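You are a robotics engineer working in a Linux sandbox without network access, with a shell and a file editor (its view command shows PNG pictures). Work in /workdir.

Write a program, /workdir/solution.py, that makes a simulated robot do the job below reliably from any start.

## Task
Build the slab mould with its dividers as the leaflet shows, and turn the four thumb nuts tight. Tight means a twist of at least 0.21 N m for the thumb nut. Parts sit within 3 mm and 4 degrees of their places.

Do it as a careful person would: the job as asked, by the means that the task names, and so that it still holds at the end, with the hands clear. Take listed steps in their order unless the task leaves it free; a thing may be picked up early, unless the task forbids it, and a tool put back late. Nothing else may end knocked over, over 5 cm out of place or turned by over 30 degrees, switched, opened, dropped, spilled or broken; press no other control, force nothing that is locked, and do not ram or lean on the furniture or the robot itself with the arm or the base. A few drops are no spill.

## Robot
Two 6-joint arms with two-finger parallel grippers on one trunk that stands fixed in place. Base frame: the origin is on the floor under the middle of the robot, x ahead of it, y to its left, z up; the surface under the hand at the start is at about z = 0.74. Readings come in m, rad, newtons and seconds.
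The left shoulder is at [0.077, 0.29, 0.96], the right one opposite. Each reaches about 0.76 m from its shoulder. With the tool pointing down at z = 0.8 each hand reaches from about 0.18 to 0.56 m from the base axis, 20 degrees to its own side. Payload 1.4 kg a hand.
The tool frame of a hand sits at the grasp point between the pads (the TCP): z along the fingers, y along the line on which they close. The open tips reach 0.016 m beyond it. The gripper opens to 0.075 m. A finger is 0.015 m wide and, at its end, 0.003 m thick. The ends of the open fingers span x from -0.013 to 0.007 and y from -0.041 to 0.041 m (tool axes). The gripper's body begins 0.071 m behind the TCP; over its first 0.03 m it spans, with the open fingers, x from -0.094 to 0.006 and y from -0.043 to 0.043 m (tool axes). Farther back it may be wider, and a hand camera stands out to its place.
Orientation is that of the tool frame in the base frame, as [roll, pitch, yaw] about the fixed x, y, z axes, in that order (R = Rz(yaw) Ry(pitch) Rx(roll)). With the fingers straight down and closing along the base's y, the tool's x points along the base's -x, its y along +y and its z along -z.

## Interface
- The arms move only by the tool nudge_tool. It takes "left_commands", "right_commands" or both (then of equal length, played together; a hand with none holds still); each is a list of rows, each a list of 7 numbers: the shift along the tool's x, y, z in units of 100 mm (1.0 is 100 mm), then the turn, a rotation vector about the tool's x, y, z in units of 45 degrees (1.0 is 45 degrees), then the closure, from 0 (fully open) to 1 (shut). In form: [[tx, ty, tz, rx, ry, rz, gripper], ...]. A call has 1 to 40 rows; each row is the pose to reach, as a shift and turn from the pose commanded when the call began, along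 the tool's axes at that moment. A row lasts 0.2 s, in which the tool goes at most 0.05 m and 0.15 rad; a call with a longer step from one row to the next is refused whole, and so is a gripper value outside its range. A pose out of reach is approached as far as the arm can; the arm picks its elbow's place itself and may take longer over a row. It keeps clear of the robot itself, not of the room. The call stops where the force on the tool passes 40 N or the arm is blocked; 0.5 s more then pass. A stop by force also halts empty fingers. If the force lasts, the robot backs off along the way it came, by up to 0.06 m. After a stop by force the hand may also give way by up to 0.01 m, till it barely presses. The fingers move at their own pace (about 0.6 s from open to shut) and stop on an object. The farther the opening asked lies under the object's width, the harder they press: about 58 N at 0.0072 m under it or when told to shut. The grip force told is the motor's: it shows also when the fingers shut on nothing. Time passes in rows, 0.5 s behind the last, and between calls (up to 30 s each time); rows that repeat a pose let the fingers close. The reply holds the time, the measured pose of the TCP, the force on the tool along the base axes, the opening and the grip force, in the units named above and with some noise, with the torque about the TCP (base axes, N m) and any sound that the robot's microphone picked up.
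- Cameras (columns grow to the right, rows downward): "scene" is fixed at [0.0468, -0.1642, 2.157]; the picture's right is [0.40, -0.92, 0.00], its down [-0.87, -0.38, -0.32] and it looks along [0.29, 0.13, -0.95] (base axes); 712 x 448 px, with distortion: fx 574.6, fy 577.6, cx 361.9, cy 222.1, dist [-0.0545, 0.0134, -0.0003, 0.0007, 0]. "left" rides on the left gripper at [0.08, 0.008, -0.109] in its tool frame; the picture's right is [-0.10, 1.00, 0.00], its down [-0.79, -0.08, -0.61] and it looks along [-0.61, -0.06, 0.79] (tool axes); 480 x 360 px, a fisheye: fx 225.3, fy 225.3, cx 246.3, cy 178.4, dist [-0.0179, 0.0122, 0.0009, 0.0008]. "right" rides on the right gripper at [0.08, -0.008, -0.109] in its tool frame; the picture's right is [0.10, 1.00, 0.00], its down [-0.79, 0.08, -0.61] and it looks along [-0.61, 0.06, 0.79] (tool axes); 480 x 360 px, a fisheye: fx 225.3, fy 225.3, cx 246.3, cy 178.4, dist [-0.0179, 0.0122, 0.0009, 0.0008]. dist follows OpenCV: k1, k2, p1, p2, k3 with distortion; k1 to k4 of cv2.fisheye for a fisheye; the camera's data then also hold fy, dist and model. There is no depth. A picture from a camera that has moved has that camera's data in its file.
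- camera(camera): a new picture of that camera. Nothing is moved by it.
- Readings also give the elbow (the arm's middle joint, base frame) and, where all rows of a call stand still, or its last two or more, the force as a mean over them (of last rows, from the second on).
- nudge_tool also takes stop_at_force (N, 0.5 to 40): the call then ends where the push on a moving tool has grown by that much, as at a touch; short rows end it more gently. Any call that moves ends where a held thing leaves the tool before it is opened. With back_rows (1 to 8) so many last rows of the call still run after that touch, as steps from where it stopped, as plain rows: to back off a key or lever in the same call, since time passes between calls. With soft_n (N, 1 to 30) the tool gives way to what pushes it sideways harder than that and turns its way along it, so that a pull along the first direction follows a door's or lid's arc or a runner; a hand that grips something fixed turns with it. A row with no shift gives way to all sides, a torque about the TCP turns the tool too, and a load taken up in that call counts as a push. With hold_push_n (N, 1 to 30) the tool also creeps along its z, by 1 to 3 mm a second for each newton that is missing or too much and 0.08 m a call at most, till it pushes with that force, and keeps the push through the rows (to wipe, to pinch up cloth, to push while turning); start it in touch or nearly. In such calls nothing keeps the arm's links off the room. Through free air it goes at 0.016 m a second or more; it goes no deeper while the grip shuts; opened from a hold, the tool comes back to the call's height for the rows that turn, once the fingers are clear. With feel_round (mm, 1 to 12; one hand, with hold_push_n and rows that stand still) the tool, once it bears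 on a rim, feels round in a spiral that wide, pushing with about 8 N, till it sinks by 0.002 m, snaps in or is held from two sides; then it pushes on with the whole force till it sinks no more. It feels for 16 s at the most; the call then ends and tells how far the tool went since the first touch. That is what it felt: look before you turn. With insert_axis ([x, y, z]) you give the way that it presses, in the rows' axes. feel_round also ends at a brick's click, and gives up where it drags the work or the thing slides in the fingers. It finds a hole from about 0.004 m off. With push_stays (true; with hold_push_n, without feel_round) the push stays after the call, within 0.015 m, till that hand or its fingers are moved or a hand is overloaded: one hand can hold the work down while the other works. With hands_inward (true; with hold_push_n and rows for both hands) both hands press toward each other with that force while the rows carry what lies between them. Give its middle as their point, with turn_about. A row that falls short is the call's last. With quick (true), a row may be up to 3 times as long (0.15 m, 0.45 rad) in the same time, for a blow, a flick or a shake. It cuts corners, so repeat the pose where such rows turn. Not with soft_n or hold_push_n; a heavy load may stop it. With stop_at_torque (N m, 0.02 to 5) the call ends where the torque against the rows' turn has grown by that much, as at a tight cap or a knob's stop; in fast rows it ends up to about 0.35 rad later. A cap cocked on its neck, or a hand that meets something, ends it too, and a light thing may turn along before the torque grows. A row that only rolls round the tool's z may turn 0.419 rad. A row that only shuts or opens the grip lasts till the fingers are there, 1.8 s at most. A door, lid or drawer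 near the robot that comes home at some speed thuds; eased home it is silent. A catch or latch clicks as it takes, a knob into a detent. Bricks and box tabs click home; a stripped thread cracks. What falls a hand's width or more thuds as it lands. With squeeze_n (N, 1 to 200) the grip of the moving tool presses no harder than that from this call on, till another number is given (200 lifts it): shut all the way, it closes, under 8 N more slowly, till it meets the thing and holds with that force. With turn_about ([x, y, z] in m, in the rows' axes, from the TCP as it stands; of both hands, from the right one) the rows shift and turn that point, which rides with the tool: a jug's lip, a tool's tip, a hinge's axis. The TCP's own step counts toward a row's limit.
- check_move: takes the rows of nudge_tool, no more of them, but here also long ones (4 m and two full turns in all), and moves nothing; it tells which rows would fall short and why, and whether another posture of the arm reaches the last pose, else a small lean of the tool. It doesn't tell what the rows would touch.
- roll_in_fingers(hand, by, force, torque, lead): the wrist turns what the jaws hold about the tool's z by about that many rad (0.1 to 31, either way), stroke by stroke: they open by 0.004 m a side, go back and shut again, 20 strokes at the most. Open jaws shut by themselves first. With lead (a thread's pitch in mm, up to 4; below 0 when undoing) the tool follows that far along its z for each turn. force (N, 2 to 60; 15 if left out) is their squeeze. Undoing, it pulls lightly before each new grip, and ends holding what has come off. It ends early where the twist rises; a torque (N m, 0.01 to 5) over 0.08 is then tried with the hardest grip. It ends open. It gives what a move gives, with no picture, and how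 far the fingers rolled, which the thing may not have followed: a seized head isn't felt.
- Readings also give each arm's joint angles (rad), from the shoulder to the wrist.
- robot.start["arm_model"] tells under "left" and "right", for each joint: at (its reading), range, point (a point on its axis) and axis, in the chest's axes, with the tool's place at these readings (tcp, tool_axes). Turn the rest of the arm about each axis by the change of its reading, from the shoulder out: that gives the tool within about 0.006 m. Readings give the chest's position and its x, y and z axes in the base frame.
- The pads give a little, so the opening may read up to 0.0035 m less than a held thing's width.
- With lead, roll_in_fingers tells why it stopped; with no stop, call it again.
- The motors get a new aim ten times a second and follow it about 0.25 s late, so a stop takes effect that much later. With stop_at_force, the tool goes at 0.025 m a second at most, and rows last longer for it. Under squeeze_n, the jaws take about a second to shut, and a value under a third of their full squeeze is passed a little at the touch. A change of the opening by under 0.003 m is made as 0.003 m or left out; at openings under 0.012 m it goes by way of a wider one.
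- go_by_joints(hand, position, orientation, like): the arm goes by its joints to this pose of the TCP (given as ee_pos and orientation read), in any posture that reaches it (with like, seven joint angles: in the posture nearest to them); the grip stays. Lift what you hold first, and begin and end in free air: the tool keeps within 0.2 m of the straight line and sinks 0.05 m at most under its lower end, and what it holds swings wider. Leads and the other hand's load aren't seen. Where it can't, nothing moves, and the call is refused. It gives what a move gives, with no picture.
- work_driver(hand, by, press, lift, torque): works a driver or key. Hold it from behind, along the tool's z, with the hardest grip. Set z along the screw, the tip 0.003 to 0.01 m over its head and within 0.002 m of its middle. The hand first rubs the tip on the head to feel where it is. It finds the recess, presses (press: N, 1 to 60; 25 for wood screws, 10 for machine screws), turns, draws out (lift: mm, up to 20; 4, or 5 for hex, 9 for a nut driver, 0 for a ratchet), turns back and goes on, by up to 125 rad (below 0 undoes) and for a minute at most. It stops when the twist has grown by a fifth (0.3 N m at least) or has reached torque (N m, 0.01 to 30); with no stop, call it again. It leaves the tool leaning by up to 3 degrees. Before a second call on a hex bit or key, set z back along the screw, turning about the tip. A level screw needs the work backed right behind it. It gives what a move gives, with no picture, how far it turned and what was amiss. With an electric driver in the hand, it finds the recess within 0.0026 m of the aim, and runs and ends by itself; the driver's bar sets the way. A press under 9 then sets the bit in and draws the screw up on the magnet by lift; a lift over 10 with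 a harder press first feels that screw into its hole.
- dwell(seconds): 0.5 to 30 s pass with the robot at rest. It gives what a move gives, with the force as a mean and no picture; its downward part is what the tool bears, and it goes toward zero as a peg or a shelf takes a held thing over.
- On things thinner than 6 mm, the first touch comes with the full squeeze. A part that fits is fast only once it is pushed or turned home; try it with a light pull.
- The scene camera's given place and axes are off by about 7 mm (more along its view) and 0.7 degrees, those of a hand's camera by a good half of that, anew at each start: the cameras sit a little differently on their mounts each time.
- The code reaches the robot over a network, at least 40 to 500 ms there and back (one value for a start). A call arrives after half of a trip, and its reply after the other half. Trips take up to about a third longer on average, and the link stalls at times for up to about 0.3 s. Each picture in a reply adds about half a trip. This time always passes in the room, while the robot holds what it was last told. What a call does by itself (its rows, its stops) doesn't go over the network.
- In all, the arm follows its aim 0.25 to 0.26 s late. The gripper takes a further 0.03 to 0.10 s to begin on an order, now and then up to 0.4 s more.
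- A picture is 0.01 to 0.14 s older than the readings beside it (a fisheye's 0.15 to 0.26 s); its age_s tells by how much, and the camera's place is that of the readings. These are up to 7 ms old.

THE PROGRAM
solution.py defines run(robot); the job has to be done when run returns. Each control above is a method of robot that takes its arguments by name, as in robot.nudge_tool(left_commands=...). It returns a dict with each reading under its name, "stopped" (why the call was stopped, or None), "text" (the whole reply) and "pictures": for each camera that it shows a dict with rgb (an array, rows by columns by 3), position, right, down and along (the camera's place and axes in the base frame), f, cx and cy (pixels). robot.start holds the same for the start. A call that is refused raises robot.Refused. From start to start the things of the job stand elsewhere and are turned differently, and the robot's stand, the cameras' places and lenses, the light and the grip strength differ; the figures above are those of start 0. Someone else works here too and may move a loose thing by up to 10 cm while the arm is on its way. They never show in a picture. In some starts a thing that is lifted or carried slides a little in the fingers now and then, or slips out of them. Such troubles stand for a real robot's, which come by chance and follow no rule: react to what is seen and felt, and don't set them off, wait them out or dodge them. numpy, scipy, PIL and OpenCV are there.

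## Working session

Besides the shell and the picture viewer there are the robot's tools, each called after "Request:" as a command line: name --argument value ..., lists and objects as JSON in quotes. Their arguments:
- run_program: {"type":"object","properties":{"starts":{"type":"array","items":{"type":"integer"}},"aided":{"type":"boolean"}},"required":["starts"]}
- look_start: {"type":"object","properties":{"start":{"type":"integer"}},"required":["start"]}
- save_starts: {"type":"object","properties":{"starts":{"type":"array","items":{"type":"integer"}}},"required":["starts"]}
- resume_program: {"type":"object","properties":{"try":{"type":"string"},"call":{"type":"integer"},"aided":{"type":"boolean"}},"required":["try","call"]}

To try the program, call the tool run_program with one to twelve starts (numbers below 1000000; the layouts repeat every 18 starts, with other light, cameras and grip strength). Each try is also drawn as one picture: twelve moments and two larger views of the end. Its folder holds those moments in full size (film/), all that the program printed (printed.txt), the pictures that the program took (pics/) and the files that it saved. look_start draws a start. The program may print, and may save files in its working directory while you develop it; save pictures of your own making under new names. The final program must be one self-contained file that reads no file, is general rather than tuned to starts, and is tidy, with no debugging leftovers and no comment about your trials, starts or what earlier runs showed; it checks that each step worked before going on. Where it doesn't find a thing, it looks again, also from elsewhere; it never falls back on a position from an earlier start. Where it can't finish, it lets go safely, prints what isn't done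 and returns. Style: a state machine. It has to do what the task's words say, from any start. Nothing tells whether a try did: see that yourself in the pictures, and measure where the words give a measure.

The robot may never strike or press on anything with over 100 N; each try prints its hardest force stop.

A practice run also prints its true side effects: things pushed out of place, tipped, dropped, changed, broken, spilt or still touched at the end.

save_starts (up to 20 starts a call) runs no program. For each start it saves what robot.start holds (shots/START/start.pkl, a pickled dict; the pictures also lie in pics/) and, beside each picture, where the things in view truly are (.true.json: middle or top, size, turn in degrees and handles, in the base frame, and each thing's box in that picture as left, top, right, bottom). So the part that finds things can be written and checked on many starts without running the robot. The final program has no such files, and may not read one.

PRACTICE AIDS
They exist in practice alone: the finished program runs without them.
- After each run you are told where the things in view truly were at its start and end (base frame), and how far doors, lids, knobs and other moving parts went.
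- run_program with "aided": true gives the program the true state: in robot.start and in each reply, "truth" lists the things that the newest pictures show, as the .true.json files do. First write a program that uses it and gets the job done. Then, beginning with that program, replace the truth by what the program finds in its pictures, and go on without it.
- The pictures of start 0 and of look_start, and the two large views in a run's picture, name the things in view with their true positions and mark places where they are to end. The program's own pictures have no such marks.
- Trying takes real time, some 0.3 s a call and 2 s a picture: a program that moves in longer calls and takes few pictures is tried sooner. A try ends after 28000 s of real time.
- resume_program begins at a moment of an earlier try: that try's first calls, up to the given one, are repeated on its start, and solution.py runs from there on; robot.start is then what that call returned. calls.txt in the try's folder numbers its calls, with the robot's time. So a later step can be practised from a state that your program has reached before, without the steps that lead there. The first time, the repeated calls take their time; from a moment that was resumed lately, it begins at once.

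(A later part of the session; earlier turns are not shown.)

View /workdir/v/a.png

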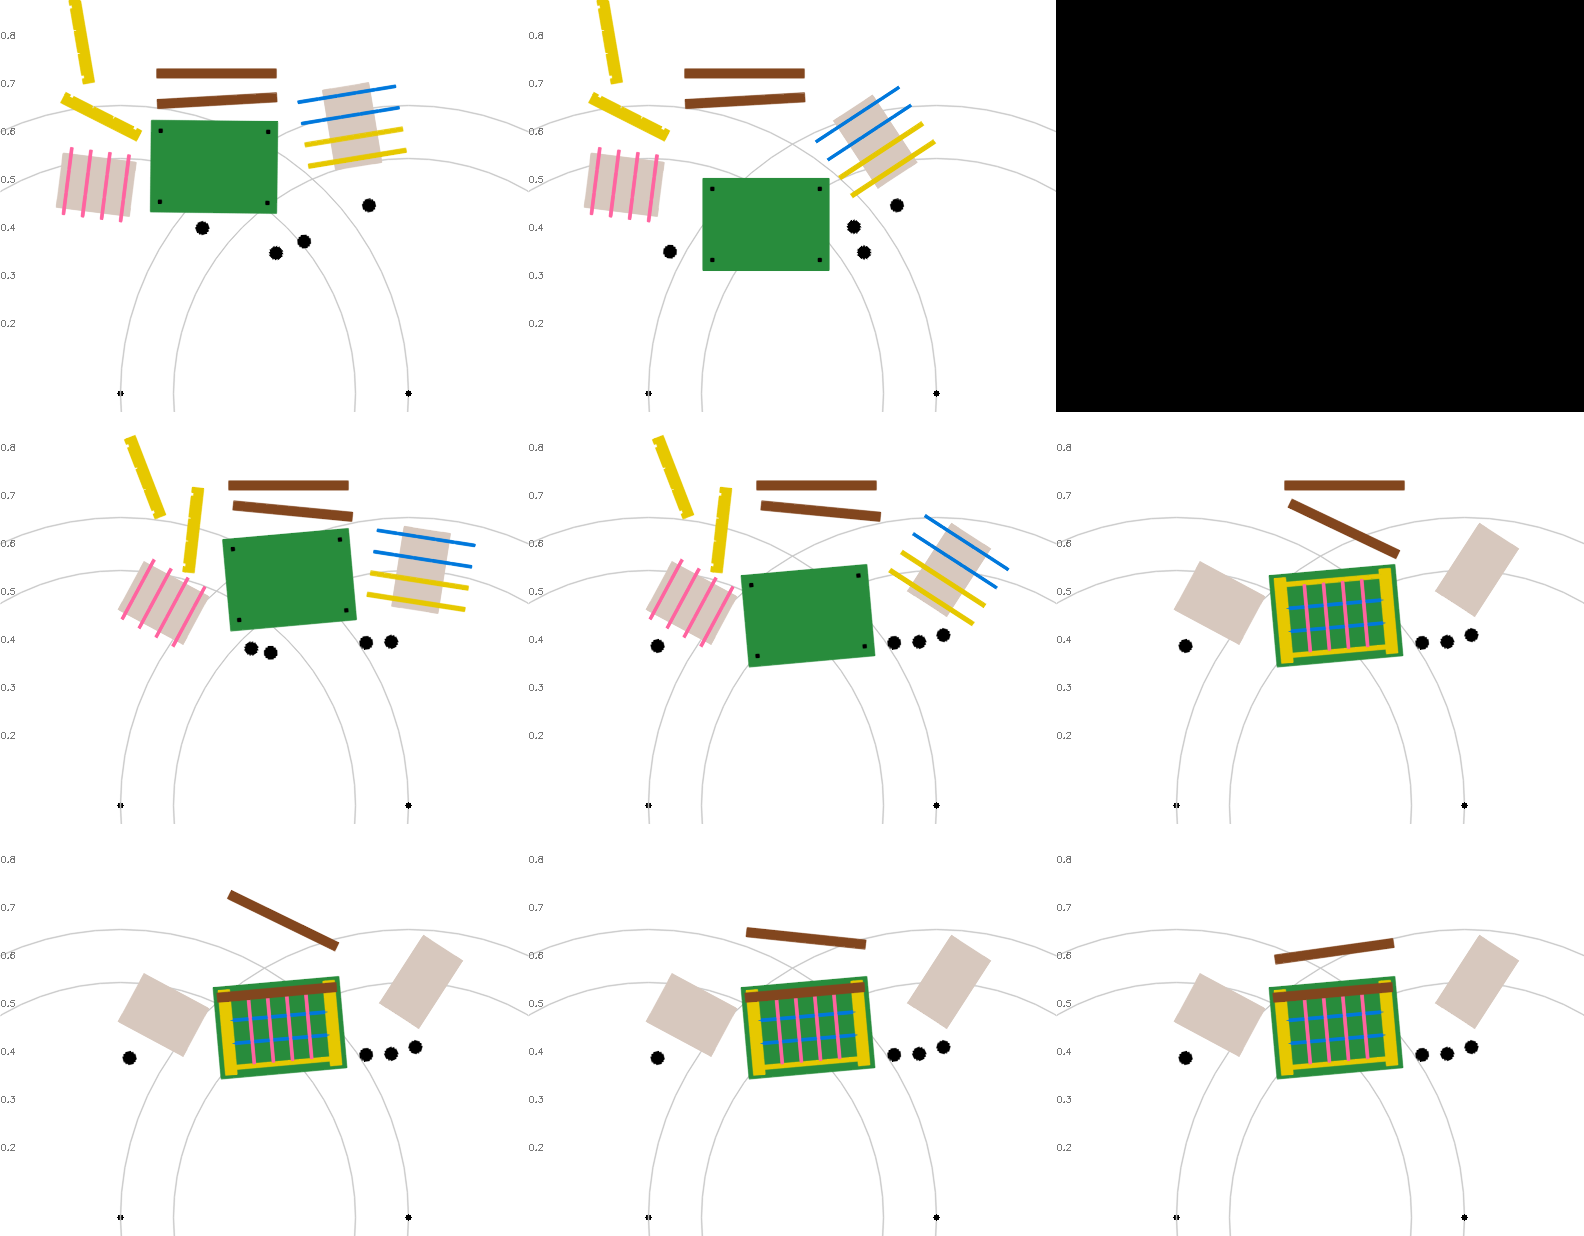

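```bash
cd /workdir; cat src/a_geo.py src/b_shapes.py; cat build.py
```

```text
import collections
import contextlib
import functools
import itertools

import cv2
import numpy as np
from scipy import ndimage
from scipy.optimize import linear_sum_assignment
from scipy.spatial.transform import Rotation

MM = 1e-3
DEG = np.pi / 180
TABLE = 0.74
X, Y, Z = np.eye(3)
DOWN = np.diag([-1.0, 1, -1, 1])


class Trouble(Exception):
    """A step has not worked."""


# ---------------------------------------------------------------- rigid motions (single or stacked)

def norm(v):
    return np.linalg.norm(v, axis=-1)


def unit(v):
    v = np.asarray(v, float)
    return v / np.maximum(norm(v)[..., None], 1e-12)


def ramp(value, low, high):
    return np.clip((value - low) / (high - low), 0, 1)


def wrap(angle, period=2 * np.pi):
    return (angle + period / 2) % period - period / 2


def grid(*axes):
    """Every combination of the values, as one flat array for each axis."""
    return [values.ravel() for values in np.meshgrid(*axes, indexing="ij")]


def frame(shift=(0, 0, 0), turn=(0, 0, 0)):
    shift, turn = np.broadcast_arrays(np.asarray(shift, float), np.asarray(turn, float))
    T = np.zeros(shift.shape[:-1] + (4, 4))
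    T[..., :3, :3] = Rotation.from_rotvec(turn.reshape(-1, 3).copy()).as_matrix().reshape(turn.shape + (3,))
    T[..., :3, 3], T[..., 3, 3] = shift, 1
    return T


def spin(axis, angle):
    return frame(turn=np.multiply.outer(angle, axis))


def slide(axis, distance):
    return frame(np.multiply.outer(distance, axis))


def planar(x, y, z, yaw):
    return frame(np.stack(np.broadcast_arrays(x, y, z), -1), np.multiply.outer(yaw, Z))


def inv(T):
    out = T.copy()
    out[..., :3, :3] = np.swapaxes(T[..., :3, :3], -1, -2)
    out[..., :3, 3] = -np.einsum("...ji,...j->...i", T[..., :3, :3], T[..., :3, 3])
    return out


def apply(T, points):
    points = np.asarray(points, float)
    if points.ndim == 1:
        return T[..., :3, :3] @ points + T[..., :3, 3]
    return points @ np.swapaxes(T[..., :3, :3], -1, -2) + T[..., None, :3, 3]


def twist(T):
    turn = Rotation.from_matrix(T[..., :3, :3].reshape(-1, 3, 3)).as_rotvec()
    return np.concatenate([T[..., :3, 3], turn.reshape(T.shape[:-2] + (3,))], -1)


def untwist(v):
    return frame(v[..., :3], v[..., 3:])


def between(A, B, share):
    return A @ untwist(np.multiply.outer(share, twist(inv(A) @ B)))


def raised(T, height):
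    return slide(Z, height) @ T


def yaw_of(T):
    return np.arctan2(T[..., 1, 0], T[..., 0, 0])


def tilt_of(T):
    return np.arccos(np.clip(T[..., 2, 2], -1, 1))


def sigma(shift, turn):
    """Six standard deviations from mm and degrees."""
    return np.concatenate([np.broadcast_to(shift, 3) * MM, np.broadcast_to(turn, 3) * DEG])


def as_seen_from(T, doubt):
    """Six standard deviations in the axes of a frame that is turned by T."""
    return np.sqrt(doubt.reshape(2, 3) ** 2 @ T[:3, :3] ** 2).ravel()
# ---------------------------------------------------------------- the kit (drawn in mm)

PLATE, HEIGHT, STUD_TOP, BAR_HEIGHT, NUT_HEIGHT = 16, 45, 89, 12, 16
THREAD_START, NUT_SEAT = 79, 73
STUDS = [(x, y) for x in (-112, 112) for y in (-74, 74)]
CHAMFER = 2
NUT_HEAD, NUT_WIDTH = 11 * MM * Z, 28 * MM


def circle(radius, x=0.0, y=0.0, n=20):
    return [(x + radius * np.cos(a), y + radius * np.sin(a)) for a in np.arange(n) * 2 * np.pi / n]


def box_gap(points, low, high):
    outside = np.maximum(low - points, points - high)
    return norm(np.maximum(outside, 0)) + np.minimum(outside.max(-1), 0)


class Shape:
    """Points along a thing's edges with the normals of the faces that meet there, and boxes that fill it."""

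    def __init__(self, name, colour="", boxes=()):
        self.name, self.colour = name, colour
        self.points, self.tangent, self.face_a, self.face_b = (np.zeros((0, 3)) for _ in range(4))
        self.boxes = np.zeros((0, 2, 3))
        for box in boxes:
            self.box(*box)

    def edge(self, p, q, a, b, step=3.0):
        p, q = np.array(p, float), np.array(q, float)
        n = max(1, int(norm(q - p) / step + 0.13))
        self.points = np.vstack([self.points, (p + np.outer((np.arange(n) + 0.5) / n, q - p)) * MM])
        self.tangent = np.vstack([self.tangent, np.tile(unit(q - p), (n, 1))])
        self.face_a = np.vstack([self.face_a, np.tile(unit(a), (n, 1))])
        self.face_b = np.vstack([self.face_b, np.tile(unit(b), (n, 1))])

    def prism(self, outline, u, v, w, low, high, rims=True, uprights=True):
        """The outline runs anticlockwise in the axes u, v; it is drawn out along w."""
        corners = [a * u + b * v for a, b in outline]
        sides = list(zip(corners, corners[1:] + corners[:1]))
        out = [unit(((q - p) @ v) * u - ((q - p) @ u) * v) for p, q in sides]
        for i, (p, q) in enumerate(sides):
            if rims:
                self.edge(p + low * w, q + low * w, out[i], -w)
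                self.edge(p + high * w, q + high * w, out[i], w)
            if uprights and out[i - 1] @ (q - p) < 0:
                self.edge(p + low * w, p + high * w, out[i - 1], out[i])

    def hole(self, x, y, top):
        ring = [np.array([a, b, top - 1.7]) for a, b in circle(3.3, x, y, 12)]
        for p, q in zip(ring, ring[1:] + ring[:1]):
            self.edge(p, q, Z + 0.45 * unit(np.cross(Z, q - p)), Z - 0.45 * unit(np.cross(Z, q - p)))

    def box(self, x0, x1, y0, y1, z0, z1):
        self.boxes = np.vstack([self.boxes, [np.sort([[x0, y0, z0], [x1, y1, z1]], axis=0) * MM]])
        self.low, self.high = self.boxes[:, 0].min(0), self.boxes[:, 1].max(0)
        self.middle, self.size = (self.low + self.high) / 2, self.high - self.low

    def block(self, x, y, z0, z1):
        self.prism([(-x, -y), (x, -y), (x, y), (-x, y)], X, Y, Z, z0, z1)
        self.box(-x, x, -y, y, z0, z1)
        return self

    def filling(self, step):
        """Points that fill the box round the thing."""
        return np.stack(grid(*(np.linspace(a, b, int((b - a) / step) + 2) for a, b in zip(self.low, self.high))), 1)

    def turned(self, axis, angle):
        """A turn about the thing's middle."""
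        return frame(self.middle) @ spin(axis, angle) @ frame(-self.middle)

    def core(self):
        """Points spread through the thing's material."""
        counts = np.ceil(self.size / max(norm(self.size) / 18, 0.005))
        points = self.low + self.size * np.stack(grid(*((np.arange(n) + 0.5) / n for n in counts)), 1)
        return points[box_gap(points[:, None], self.boxes[:, 0], self.boxes[:, 1]).min(1) < 0]

    def skin(self):
        """Patches that cover the box round the thing: their middles, and their normals times their areas."""
        counts, patches = np.ceil(self.size / max(norm(self.size) / 13, 0.008)), []
        for axis, sign in itertools.product(np.eye(3), (-1, 1)):
            shares = np.stack(grid(*([(sign + 1) / 2] if on else (np.arange(n) + 0.5) / n for n, on in zip(counts, axis))), 1)
            area = self.size.prod() / (self.size @ axis) / len(shares)
            patches += [(point, sign * area * axis) for point in self.low + self.size * shares]
        return np.swapaxes(patches, 0, 1)


def make_base():
    shape = Shape("base", "green", [(-128, 128, -92, 92, 0, PLATE)]).block(131, 95, 2, 14.4)
    for x, y in STUDS:
        shape.box(x - 3, x + 3, y - 3, y + 3, PLATE, STUD_TOP)
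    return shape


def make_end_wall():
    half, face, back = 88, 11.5, 6.7
    shape = Shape("end wall", "yellow", [(-half, half, -face, back, 0, HEIGHT)])
    grooves = ((74, 4.3), (24, 2.3), (-24, 2.3), (-74, 4.3))
    for c in (0, CHAMFER):
        outline = [(-half, -face), (half, -face), (half, face)]
        for x, w in grooves:
            outline += [(x + w + c, face), (x + w + c, back), (x - w - c, back), (x - w - c, face)]
        shape.prism(outline + [(-half, face)], X, Y, Z, CHAMFER - c, HEIGHT - CHAMFER + c, rims=c > 0, uprights=c == 0)
    cuts = [half] + [x + s * w for x, w in grooves for s in (1, -1)] + [-half]
    for a, b in zip(cuts[::2], cuts[1::2]):
        shape.box(a, b, back, face, 0, HEIGHT)
    for x in (-74, 74):
        shape.hole(x, -2.5, HEIGHT)
    return shape


def make_divider(name, colour, half, slots, slots_up):
    def level(z):
        return z if slots_up else HEIGHT - z

    shape = Shape(name, colour, [(-half, half, -2, 2, level(0), level(22))])
    cuts = [half] + [x + s * 2.3 for x in slots for s in (1, -1)] + [-half]
    for a, b in zip(cuts[::2], cuts[1::2]):
        shape.box(a, b, -2, 2, level(22), level(HEIGHT))
    outline = [(-half, 0), (half, 0), (half, HEIGHT)]
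    for a, b in zip(cuts[1:-1:2], cuts[2::2]):
        outline += [(a + CHAMFER, HEIGHT), (a, HEIGHT - CHAMFER), (a, 22), (b, 22), (b, HEIGHT - CHAMFER), (b - CHAMFER, HEIGHT)]
    outline = [(x, level(z)) for x, z in outline + [(-half, HEIGHT)]]
    shape.prism(outline if slots_up else outline[::-1], X, Z, Y, -2, 2)
    return shape


def make_bar():
    shape = Shape("clamp bar", "brown").block(124, 9, 0, BAR_HEIGHT)
    for x in (-112, 112):
        shape.hole(x, 0, BAR_HEIGHT)
    return shape


def make_nut():
    shape = Shape("thumb nut", "black", [(-a, a, -b, b, 0, NUT_HEIGHT) for a, b in ((12.5, 5), (5, 12.5), (9.5, 9.5))])
    shape.prism(circle(14.2, n=28), X, Y, Z, 6, NUT_HEIGHT)
    return shape


def make_rack(x, y):
    shape = Shape("rack", "brown", [(-x, x, -y, y, 0, 6), (-x, 16 - x, -y, y, 6, 18), (x - 16, x, -y, y, 6, 18)])
    outline = [(-x, 0), (x, 0), (x, 18), (x - 16, 18), (x - 16, 6), (16 - x, 6), (16 - x, 18), (-x, 18)]
    shape.prism(outline, X, Z, Y, -y, y)
    return shape


BASE, END_WALL, BAR, NUT = make_base(), make_end_wall(), make_bar(), make_nut()
SIDE_WALL = Shape("side wall", "yellow").block(102.5, 4, 0, HEIGHT)
LONG_DIVIDER = make_divider("long divider", "blue", 102.5, (60, 20, -20, -60), True)
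SHORT_DIVIDER = make_divider("short divider", "pink", 69.5, (24, -24), False)
STUD = Shape("stud", boxes=[(-3, 3, -3, 3, PLATE, STUD_TOP)])
LONG_RACK, SHORT_RACK = make_rack(48, 83.5), make_rack(56, 76)
RACK_LOADS = {LONG_RACK: [(SIDE_WALL, -67.5), (SIDE_WALL, -22.5), (LONG_DIVIDER, 22.5), (LONG_DIVIDER, 67.5)],
              SHORT_RACK: [(SHORT_DIVIDER, y) for y in (-60, -20, 20, 60)]}

# The places of the parts on the base, in the leaflet's order.
SEATS = {shape: [planar(x * MM, y * MM, z * MM, yaw * DEG) for x, y, z, yaw in seats] for shape, seats in (
    (END_WALL, [(109.5, 0, PLATE, 90), (-109.5, 0, PLATE, -90)]),
    (SIDE_WALL, [(0, y, PLATE, 0) for y in (74, -74)]),
    (LONG_DIVIDER, [(0, y, PLATE, 0) for y in (24, -24)]),
    (SHORT_DIVIDER, [(x, 0, PLATE, 90) for x in (60, 20, -20, -60)]),
    (BAR, [(0, y, PLATE + HEIGHT, 0) for y in (74, -74)]),
    (NUT, [(x, y, NUT_SEAT, 0) for x, y in STUDS]))}
# builds the self-contained solution.py from src/
import glob,re,sys
parts=[]
for f in sorted(glob.glob('/workdir/src/*.py')):
    parts.append('\n'.join(l for l in open(f).read().split('\n') if not l.rstrip().endswith('#dbg')).strip('\n'))
s='\n\n\n'.join(parts)+'\n'
compile(s,'solution.py','exec')
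assert 'note(' not in s and 'show(' not in s and 'checkpoint' not in s
open(sys.argv[1] if len(sys.argv)>1 else '/workdir/solution.py','w').write(s)
print(len(s.split('\n')),'lines')
```

```bash
cd /workdir; cat src/d_kin.py src/e_arm.py
```

```text
# ---------------------------------------------------------------- the arms' geometry

SIDES = {"left": 1, "right": -1}
SHOULDER, UPPER_ARM, FOREARM, WRIST_LINK = 0.02, 0.264, 0.2523, 0.074
WRIST_TO_TCP = np.array([0.044, 0, 0.1664])
LINKS = np.array([[0, 0, 0], [SHOULDER, 0, 0], [0, 0, UPPER_ARM], [0, 0, FOREARM], [0, 0, WRIST_LINK], [0, 0, 0]])
AXES = np.array([Z, Y, Y, Y, -X, Z])
# Swivel, shoulder, elbow (0 when straight), wrist pitch, wrist lean and roll.
JOINT_LOW = np.array([-2.0, -1.5, 0.29, -1.29, -1.53, -2.055])
JOINT_HIGH = np.array([2.0, 2.05, 2.8, 1.772, 1.53, 2.055])
WIDEST = 0.075


def forward(root, q):
    """The frames of the six joints and of the tool, for any number of postures."""
    frames = [root]
    for i in range(6):
        frames.append(frames[-1] @ frame(LINKS[i], q[..., i, None] * AXES[i]))
    return np.stack(frames[1:] + [frames[-1] @ frame(WRIST_TO_TCP)], -3)


def backward(root, T):
    """The posture for each tool pose; beyond reach the elbow angle goes below zero."""
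    T = inv(root) @ T
    R = T[..., :3, :3]
    wrist = T[..., :3, 3] - R @ WRIST_TO_TCP
    swivel = np.arctan2(wrist[..., 1], wrist[..., 0])
    c, s = np.cos(swivel)[..., None], np.sin(swivel)[..., None]
    out, side, up = c * R[..., 0, :] + s * R[..., 1, :], c * R[..., 1, :] - s * R[..., 0, :], R[..., 2, :]
    pitch = np.arctan2(out[..., 2], -up[..., 2])
    u = np.hypot(wrist[..., 0], wrist[..., 1]) - SHOULDER - WRIST_LINK * np.sin(pitch)
    v = wrist[..., 2] + WRIST_LINK * np.cos(pitch)
    cosine = (u * u + v * v - UPPER_ARM ** 2 - FOREARM ** 2) / (2 * UPPER_ARM * FOREARM)
    bend = np.arccos(np.clip(cosine, -1, 1)) - np.sqrt(2 * np.clip(cosine - 1, 0, 2))
    shoulder = np.arctan2(u, v) - np.arctan2(FOREARM * np.sin(bend), UPPER_ARM + FOREARM * np.cos(bend))
    ahead = -np.cos(pitch)[..., None] * out - np.sin(pitch)[..., None] * up
    return np.stack([swivel, shoulder, bend, np.pi - pitch - shoulder - bend,
                     np.arcsin(np.clip(side[..., 2], -1, 1)), np.arctan2(-ahead[..., 1], ahead[..., 0])], -1)


def leeway(q):
    """How far a posture is from the nearest joint limit; a centimetre of spare reach counts as 0.1 rad."""
    spare = np.minimum(q - JOINT_LOW, JOINT_HIGH - q)
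    spare[..., 2] = np.minimum(0.645 * (q[..., 2] * np.abs(q[..., 2]) - JOINT_LOW[2] ** 2), JOINT_HIGH[2] - q[..., 2])
    return spare.min(-1)


def within_limits(q):
    """The nearest posture that the joints allow; an arm that is too straight bends without turning the tool."""
    return np.clip(q + np.maximum(JOINT_LOW - q, 0)[..., 2:3] * [0, -0.5, 1, -0.5, 0, 0], JOINT_LOW, JOINT_HIGH)


def gravity_load(q):
    """Roughly the torque that the arm's own weight puts on each joint."""
    upper, fore, wrist = np.moveaxis(np.sin(np.cumsum(q[..., 1:4], -1)), -1, 0)
    lean = -0.67 * np.sin(q[..., 4]) * np.cos(q[..., 1:4].sum(-1))
    pitch = wrist * (0.94 + 0.67 * np.cos(q[..., 4]))
    return np.stack([0 * upper, 9.6 * upper + 5.4 * fore + pitch, 5.4 * fore + pitch, pitch, lean, 0 * upper], -1)


# A finger from its tip upward: height along the tool, far edge, thickness. Its near edge is straight.
FINGER = np.array([(16, -5.5, 2.2), (11, -9.3, 2.4), (5.8, -13, 3.2), (-2.6, -20.8, 4.7), (-13.5, -30.3, 6.6),
                   (-24, -39.5, 10.7), (-34.4, -48.5, 15), (-44, -57, 19), (-54, -66, 22.8), (-70, -80, 22.8)])
FINGER_FACE = np.array([(x, thick, z) for z, far, thick in FINGER
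                        for x in np.linspace(far, min(8.3, 18 - 0.8 * z), 3 + int(-far / 11))]) * MM
# The rest of the arm as boxes: the frame that carries each, and how closely it is filled with points.
HAND = [(6, Shape("slides", boxes=[(-85, 8, -46, 46, -71, -60)]), 0.012),
        (6, Shape("gripper", boxes=[(-94, 8, -46, 46, -101, -71)]), 0.016),
        (6, Shape("wrist", boxes=[(-80, -8, -36, 36, -200, -101)]), 0.025),
        (6, Shape("camera", boxes=[(64, 106, -26, 26, -138, -97)]), 0.02),
        (6, Shape("stalk", boxes=[(-8, 70, -10, 10, -135, -108)]), 0.03)]
LIMBS = HAND + [(3, Shape("wrist link", boxes=[(-58, 58, -58, 58, -50, 110)]), 0.05),
                (2, Shape("forearm", boxes=[(-75, 35, -40, 40, -40, 250)]), 0.05),
                (1, Shape("upper arm", boxes=[(-40, 40, -45, 45, 0, 264)]), 0.05)]
LIMB_POINTS = [(link, shape.filling(step)) for link, shape, step in LIMBS]


def make_finger(side):
    """The edges of a finger that the hand's own camera sees."""
    shape = Shape("finger", "black")
    outer = np.array([(8.02, 2.18, 10.93), (8.22, 6.46, -13.47), (8.66, 22.8, -54.12)]) * [1, side, 1]
    inner = np.array([(-5.44, 0, 15.63), (-13.03, -0.29, 5.79), (-20.79, 0.03, -2.63), (-48.47, 1.81, -34.41)]) * [1, side, 1]
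    for p, q in zip(outer, outer[1:]):
        shape.edge(p, q, X, (-0.8, side, 0.6), 2.0)
    for p, q in zip(inner, inner[1:]):
        shape.edge(p, q, (0.1, -side, 0), (-1, 0, 0.6), 2.0)
    return shape


FINGER_EDGES = {side: make_finger(side) for side in (-1, 1)}


def finger_points(side, narrow, wide, layers=2):
    """Points through the space that a finger takes up at openings from narrow to wide."""
    return np.linspace(FINGER_FACE * [1, 0, 1] + Y * narrow / 2, FINGER_FACE + Y * wide / 2, layers).reshape(-1, 3) * [1, side, 1]


@functools.cache
def finger_shape(width):
    """Both fingers as boxes, at an opening in mm."""
    return Shape("fingers", boxes=[(far, 8.3, side * width / 2, side * (width / 2 + thick), z, tip)
                                   for (tip, _, _), (z, far, thick) in zip(FINGER, FINGER[1:]) for side in (-1, 1)])
# ---------------------------------------------------------------- the robot among the things

# An arm's errors: its root, its joints' zeros, their sag per N m, its tool, and what changes with posture.
SLACK = sigma(0.8, 0.2)
ARM_DOUBT = np.concatenate([sigma(4, 0.6), np.full(6, 2.5 * DEG), np.array([0, 0.3, 0.3, 1, 1, 0]) * DEG,
                            sigma(2.5, 0.7), SLACK])
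STRIDE, TURN_STRIDE = 0.04, 0.12
GUARD_FORCE = 16
FURNITURE = [Node(frame(), shape=Shape("furniture", boxes=[box])) for box in (
    (-500, 1500, -1500, 1500, 0, TABLE / MM), (-300, 160, -420, 420, 0, 890), (-300, 70, -70, 70, 0, 1500))]


def read_pose(reply, hand):
    return frame(reply[hand + "_ee_pos"], Rotation.from_euler("xyz", reply[hand + "_orientation"]).as_rotvec())


class Arm(Node):
    """As a node, an arm is the true pose of its tool. Postures are joint angles as the motors read them."""

    def __init__(self, hand, reply):
        super().__init__(frame())
        self.hand, self.side = hand, SIDES[hand]
        self.root = frame((0.06, 0.3 * self.side, 0.96))
        self.errors = np.zeros((5, 6))
        self.aim = read_pose(reply, hand)
        self.mount = inv(self.aim) @ Picture(reply["pictures"][hand]).given
        self.camera = Node(self.mount, self)
        self.lens = Picture(reply["pictures"][hand])
        self.white, self.opening, self.held, self.span = None, WIDEST, None, 0.0
        self.width = reply[hand + "_gripper_width"]
        self.stand(self.aim)

    def stand(self, read):
        self.q = backward(self.root, read)
        self.T = self.frames(self.q)[6]

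    def frames(self, q, errors=None):
        root, zero, sag, tool, slack = self.errors if errors is None else errors
        frames = forward(self.root @ untwist(root), q + zero + sag * gravity_load(q))
        frames[..., 6, :, :] = frames[..., 6, :, :] @ untwist(tool) @ untwist(slack)
        return frames

    def posture(self, T):
        root, zero, sag, tool, slack = self.errors
        q = backward(self.root @ untwist(root), T @ inv(untwist(tool) @ untwist(slack))) - zero
        return q - sag * gravity_load(q - sag * gravity_load(q - sag * gravity_load(q)))

    def aimed(self):
        """The posture that the arm was last told to take."""
        return backward(self.root, self.aim)

    def lag(self):
        """From where the tool is to where it was told to be."""
        return self.frames(self.aimed())[6, :3, 3] - self.T[:3, 3]

    def has_lost(self):
        return self.held is not None and self.width < self.span / 2

    def cloud(self, postures):
        return np.vstack([apply(limb.T, limb.shape.filling(0.04)) for q in postures for limb in self.standing(q)])

    def standing(self, q):
        """The arm's limbs and load as they would be at a posture."""
        frames = self.frames(q)
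        load = [Node(frames[6] @ self.held.T, shape=self.held.shape)] if self.held else []
        fingers = Node(frames[6], shape=finger_shape(round(self.width / MM)))
        return [Node(frames[link], shape=shape) for link, shape, _ in LIMBS] + [fingers] + load

    def sensitivity(self):
        tools = np.array([self.frames(self.q, self.errors + step)[6] for step in np.eye(30).reshape(30, 5, 6) * 1e-6])
        return twist(inv(self.frames(self.q)[6]) @ tools).T / 1e-6

    def correct(self, change, fitted=None):
        self.errors = self.errors + change.reshape(5, 6)
        if fitted is not None:
            self.errors[4] = twist(untwist(self.errors[4]) @ inv(self.frames(self.q)[6]) @ fitted)
        self.T = self.frames(self.q)[6]

    def pieces(self, for_own_camera):
        """Convex clouds of points that cover what of the arm may get into a picture."""
        fingers = [finger_points(side, self.width, self.width) for side in (-1, 1)]
        pieces = [apply(self.T, points[half]) for points in fingers
                  for half in (points[:, 2] > -0.014, points[:, 2] < -0.013)]
        frames = self.frames(self.q)
        return pieces + [apply(frames[link], points) for link, points in (LIMB_POINTS[1:2] if for_own_camera else LIMB_POINTS)]


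def gaps(points, bodies, far=0.06):
    """The distance from each point to the nearest of the bodies."""
    flat = points.reshape(-1, 3)
    gap = np.full(len(flat), far)
    for body in bodies:
        shape, local = body.shape, apply(inv(body.world()), flat)
        near = np.flatnonzero(np.all((local > shape.low - far) & (local < shape.high + far), 1))
        gap[near] = np.minimum(gap[near], box_gap(local[near, None], shape.boxes[:, 0], shape.boxes[:, 1]).min(1))
    return gap.reshape(points.shape[:-1])


class Station:
    """Moves the arms, takes pictures and keeps track of where everything is."""

    def __init__(self, robot):
        self.robot, self.reply, self.belief = robot, robot.start, Belief()
        self.arms = [Arm(hand, robot.start) for hand in SIDES]
        self.things, self.obstacles, self.missing = [], list(FURNITURE), []
        self.random = np.random.default_rng(0)
        self.scene = Node(Picture(robot.start["pictures"]["scene"]).given)
        self.belief.loosen(self.scene, sigma((8, 8, 15), 0.8))
        for arm in self.arms:
            self.belief.loosen(arm, ARM_DOUBT)
            self.belief.loosen(arm.camera, sigma(3.5, 0.4))

    def other(self, arm):
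        return self.arms[arm is self.arms[0]]

    def holder(self):
        return next((arm for arm in self.arms if arm.held), None)

    def family(self, thing):
        return [node for node in self.things if thing in node.chain()]

    # ------------------------------------------------------------ moving

    def take(self, reply):
        self.reply = reply
        for arm in self.arms:
            read = read_pose(reply, arm.hand)
            keep = np.exp(-norm(backward(arm.root, read) - arm.q) / 0.7)
            noise = np.r_[np.zeros(24), SLACK * np.sqrt(1 - keep ** 2)]
            self.belief.loosen(arm, noise, np.r_[np.ones(24), np.full(6, keep)])
            arm.errors[4] *= keep
            arm.stand(read)
            arm.width = reply[arm.hand + "_gripper_width"]

    def send(self, aims, **options):
        """Plays one row for each of the arms' aims; returns why it was cut short, if it was."""
        rows = {}
        for arm, poses in aims.items():
            steps = twist(inv(arm.aim) @ poses) * np.repeat([10, 4 / np.pi], 3)
            rows[arm.hand + "_commands"] = [step + [1 - arm.opening / WIDEST] for step in steps.tolist()]
        reply = self.robot.nudge_tool(**rows, **options)
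        self.take(reply)
        cut = reply["stopped"] or ("out of reach" in reply["text"] and "out of reach")
        for arm, poses in aims.items():
            arm.aim = read_pose(reply, arm.hand) if cut else poses[-1]
        for arm in self.arms:
            if arm.has_lost():
                raise Trouble(f"the {arm.held.shape.name} has slipped out of the {arm.hand} hand")
        if cut and "the other arm" in reply["text"]:
            raise Trouble("the arms are in each other's way")
        return cut

    def follow(self, paths, stride=STRIDE, turn=TURN_STRIDE, rest=1, **options):
        """Takes each arm through its postures, gently starting and ending, at most a stride and a turn in each row."""
        paths = {arm: np.vstack([arm.aimed(), q]) for arm, q in paths.items()}
        effort, joint_stride = 1e-9, np.maximum(2.5 * stride, 0.05)
        for arm, q in paths.items():
            poses = forward(arm.root, q)[:, 6]
            steps = twist(inv(poses[:-1]) @ poses[1:])
            effort = np.maximum(effort, np.max([norm(steps[:, :3]) / stride, norm(steps[:, 3:]) / turn,
                                                np.abs(np.diff(q[:, :5], axis=0)).max(1) / joint_stride], 0))
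        effort, run_up = np.r_[0, np.cumsum(effort)], np.ceil(np.max(stride) / 0.0125)
        for count in itertools.count(1):
            pace = np.minimum(np.minimum(np.arange(1, count + 1), np.arange(count, 0, -1)) / run_up, 1)
            if pace.sum() >= effort[-1]:
                break
        stops = np.cumsum(np.r_[pace, np.zeros(rest)]) * effort[-1] / pace.sum()
        aims = {arm: forward(arm.root, np.stack([np.interp(stops, effort, joint) for joint in q.T], 1))[:, 6]
                for arm, q in paths.items()}
        for first in range(0, len(stops), 40):
            cut = self.send({arm: poses[first:first + 40] for arm, poses in aims.items()}, **options)
            if cut and any(name.startswith("stop_at") for name in options):
                return cut
            if cut:
                raise Trouble(f"a move was cut short: {cut}")
        return None

    def line(self, arm, *poses):
        """Aims that take the tool along straight lines, with allowance for how far it trails them."""
        corners = [arm.T, *poses]
        q = arm.posture(np.concatenate([between(A, B, np.linspace(0.1, 1, 10)) for A, B in zip(corners, poses)]))
        if leeway(q[-1]) < -0.04:
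            raise Trouble("a pose is out of reach")
        return within_limits(within_limits(q) + (arm.aimed() - arm.q) * (norm(arm.lag()) < 0.03))

    def straight(self, arm, *poses, stride=0.02, **options):
        return self.follow({arm: self.line(arm, *poses)}, stride, **options)

    def settle(self, arm, T, tolerance=0.7 * MM, tries=3):
        """Moves on until the tool and its load are this near the pose; returns whether its way was free."""
        points = apply(arm.held.T, arm.held.shape.filling(1)) if arm.held else 0.03 * np.eye(3)
        for _ in range(tries):
            miss = apply(arm.T, points) - apply(T, points)
            note("    miss", (miss.mean(0) / MM).round(1), (np.abs(miss).max(0) / MM).round(1), ((arm.aimed() - arm.q) * 1e3).round())  #dbg
            if norm(miss * [1, 1, 0.5]).max() < tolerance:
                break
            if self.straight(arm, T, stride=0.01, rest=0, stop_at_force=GUARD_FORCE):
                return False
        return True

    def grip(self, arms, opening, squeeze=200):
        for arm in arms:
            arm.opening = opening
        self.send({arm: arm.aim[None] for arm in arms}, squeeze_n=squeeze)

    def relax(self, arms):
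        """Takes the strain out of arms that have pushed or pulled."""
        self.follow({arm: arm.q[None] for arm in arms}, rest=0)

    def room(self, arm, q, openings, ignore=(), laden=True, shy=True):
        """For each posture, how much room the arm and its load have beyond a safe margin."""
        frames = arm.frames(q)
        near = np.vstack([finger_points(side, min(openings), max(openings), 4) for side in (-1, 1)])
        margin = np.interp(-near[:, 2], (0, 0.07), (0.0004, 0.004))
        if arm.held and laden:
            near = np.vstack([near, apply(arm.held.T, arm.held.shape.filling(0.012))])
        points = np.concatenate([apply(frames[..., 6, :, :], near)] + [
            apply(frames[..., link, :, :], cloud) for link, cloud in LIMB_POINTS], -2)
        margin = np.r_[margin, np.zeros(len(near) - len(margin)), np.full(points.shape[-2] - len(near), 0.006)]
        bodies = [body for body in self.things + self.obstacles if body is not arm.held and body not in ignore]
        room = (gaps(points, bodies) - margin).min(-1)
        other = self.other(arm)
        return np.minimum(room, gaps(points, other.standing(other.q)).min(-1) - 0.02) if shy else room

    def route(self, arm, start, goal):
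        """Postures from start to goal, with the arm raised on the way as far as it takes, and the room at each."""
        share = np.linspace(0, 1, 25)
        progress, hump = share ** 2 * (3 - 2 * share), np.sin(np.pi * share) ** 0.8
        best = (-np.inf, None)
        for rise, fold in ((0, 0), (0.1, 0), (0.2, 0.05), (0.3, 0.15), (0.45, 0.35), (0.7, 0.8)):
            q = start + np.outer(progress, goal - start) + np.outer(hump, [0, -rise, fold, 0.7 * (rise - fold), 0, 0])
            q[1:-1] = within_limits(q[1:-1])
            room = self.room(arm, q, (arm.width, max(arm.width, arm.opening)))
            needed = np.minimum(np.minimum(room[0] + 0.03 * progress, room[-1] + 0.03 * progress[::-1]) + 0.006 * hump ** 3, 0.008)
            wanted = np.minimum(np.minimum(room[0] + 0.12 * share, room[-1] + 0.12 * share[::-1]), 0.032)
            worth = np.min(room - wanted) - 0.01 * rise
            if room[-1] > -0.003 and np.all(room > needed - 0.0015) and worth > best[0]:
                best = (worth, (q, room))
            if room[-1] < -0.003 or best[0] > -0.01 * rise - 0.002:
                break
        return best[1]

    def detour(self, arm, goal):
        """Two routes to the goal, by way of the arm's home or of some posture near either end; or none."""
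        ends = np.array([arm.aimed(), goal] * 40)
        stops = np.vstack([self.home(arm), within_limits(ends + self.random.normal(0, 0.25, ends.shape))])
        for stop in stops[self.room(arm, stops, [WIDEST]) > 0.02][:20]:
            last = self.route(arm, stop, goal)
            first = last and self.route(arm, arm.aimed(), stop)
            if first:
                return [first, last]
        return []

    def home(self, arm):
        return arm.posture(planar(0.32, 0.33 * arm.side, 0.99, 0) @ DOWN)

    def make_way(self, arm, *poses):
        """Sends the other arm home if this one would come near it at any of the tool poses."""
        other = self.other(arm)
        if gaps(arm.cloud(arm.posture(np.array(poses))), other.standing(other.q)).min() < 0.055:
            self.travel(other, self.home(other))

    def rise(self, arm, height, way=Z):
        """Goes straight up, or another way, as far as the arm reaches."""
        poses = slide(way, np.linspace(0, height, 12)) @ arm.T
        spare = leeway(arm.posture(poses))
        self.straight(arm, poses[np.sum(np.cumprod(spare[1:] > min(spare[0], 0) - 0.02))])

    def travel(self, arm, goal, right_of_way=True):
        """Goes through free air, slowly where there is little room; the other arm makes way if it has to."""
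        if norm(goal - arm.aimed()) < 0.005:
            return
        direct, other = self.route(arm, arm.aimed(), goal), self.other(arm)
        if not direct and right_of_way:
            with contextlib.suppress(Trouble):
                self.travel(other, self.home(other), False)
            direct = self.route(arm, arm.aimed(), goal)
        legs = [direct] if direct else self.detour(arm, goal)
        if not legs:
            raise Trouble(f"the {arm.hand} arm has no free way")
        for q, room in legs:
            self.follow({arm: q}, np.clip(0.008 + np.convolve(room, np.ones(3) / 3, "same"), 0.012, STRIDE))

    # ------------------------------------------------------------ looking

    def gauge_camera(self, arm, picture):
        """Finds how the camera sits on the gripper from where it sees the fingers."""
        view = View(picture, arm.camera)
        fingers = [Node(slide(Y, side * arm.width / 2), arm, FINGER_EDGES[side]) for side in (-1, 1)]
        fit = self.belief.fit([(view, finger) for finger in fingers], [], reaches=(16, 12, 8, 5, 3, 2.5))
        note("fingers", arm.hand, round(fit.support(*fingers), 2), (twist(inv(arm.mount) @ fit.after[-1]) / sigma(1, 1)).round(2))  #dbg
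        if fit.support(*fingers) > 0.5:
            self.belief.absorb(fit)

    def photograph(self, arm=None, gauge=False):
        """A view from the arm's camera, or from the scene camera."""
        name = arm.hand if arm else "scene"
        picture = Picture(self.robot.camera(camera=name)["pictures"][name], arm.white if arm else None)
        if arm and arm.white is None:
            arm.white = picture.white
        if gauge:
            self.gauge_camera(arm, picture)
        pieces = [piece for each in self.arms for piece in each.pieces(each is arm)]
        return View(picture, arm.camera if arm else self.scene, pieces)

    def presence(self, thing, views):
        """How far the views show the thing's colour where it should be, from 0 to 1; 1 if they show too little."""
        points, likes = apply(thing.world(), thing.shape.core), []
        for view in views:
            pixels = view.pixels(points)
            seen = first_hit(view.camera.world()[:3, 3], points, self.things)[1] == self.things.index(thing)
            likes += list(sample(view.picture.looks(thing.shape.colour), pixels[seen & view.clear(pixels)]))
        return np.mean(likes) if len(likes) > len(points) / 3 else 1.0

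    def confirmed(self, thing, fit, views):
        """Whether enough of the thing's outline was found; a black nut loses much of its own in its shadow."""
        support = fit.support(thing)
        return support >= 0.4 or (support >= 0.25 and thing.shape is NUT and self.presence(thing, views) > 0.9)

    def observe(self, views, within=0.45, skip=(), reaches=NEAR_SEARCH):
        """Updates all that the views show and returns it; things that are not where they were are noted as missing."""
        pairs = [(view, thing) for view in views for thing in self.things
                 if thing not in skip and norm(thing.world()[:3, 3] - view.camera.world()[:3, 3]) < within
                 and view.clear(view.pixels(apply(thing.world(), thing.shape.points[::7]))).any()]
        while pairs:
            fit = self.belief.fit(pairs, self.things, reaches=reaches)
            if fit.support(*fit.found) < 0.5 and reaches is NEAR_SEARCH:
                note("  relocalising", round(fit.support(*fit.found), 2))  #dbg
                reaches = WIDE_SEARCH
                for arm in {view.camera.parent for view in views} - {None}:
                    self.belief.loosen(arm, np.r_[np.zeros(24), 5 * SLACK])
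                continue
            note("fit", round(fit.surprise, 1), " ".join(f"{t.shape.name[:5]}:{fit.support(t):.2f}/{n}" for t, n in fit.expected.items() if n and (fit.support(t) < 0.8 or t.parent in self.arms)))  #dbg
            show(views, fit)  #dbg
            poor = [thing for thing, count in fit.expected.items() if count >= 12 and not self.confirmed(thing, fit, views)]
            if not poor:
                self.belief.absorb(fit)
                seen = [thing for thing, count in fit.found.items() if count >= 6]
                self.missing = [thing for thing in self.missing if not any(thing in node.chain() for node in seen)]
                return seen
            note("  poor", [(t.shape.name, round(float(self.presence(t, views)), 2)) for t in poor])  #dbg
            self.missing += [thing for thing in poor if thing not in self.missing and thing.is_loose()
                             and self.presence(thing, views) < 0.45]
            pairs = [pair for pair in pairs if pair[1] not in poor]
        return []

    def look(self, *arms, **options):
        return self.observe([self.photograph(arm) for arm in arms], **options)
```

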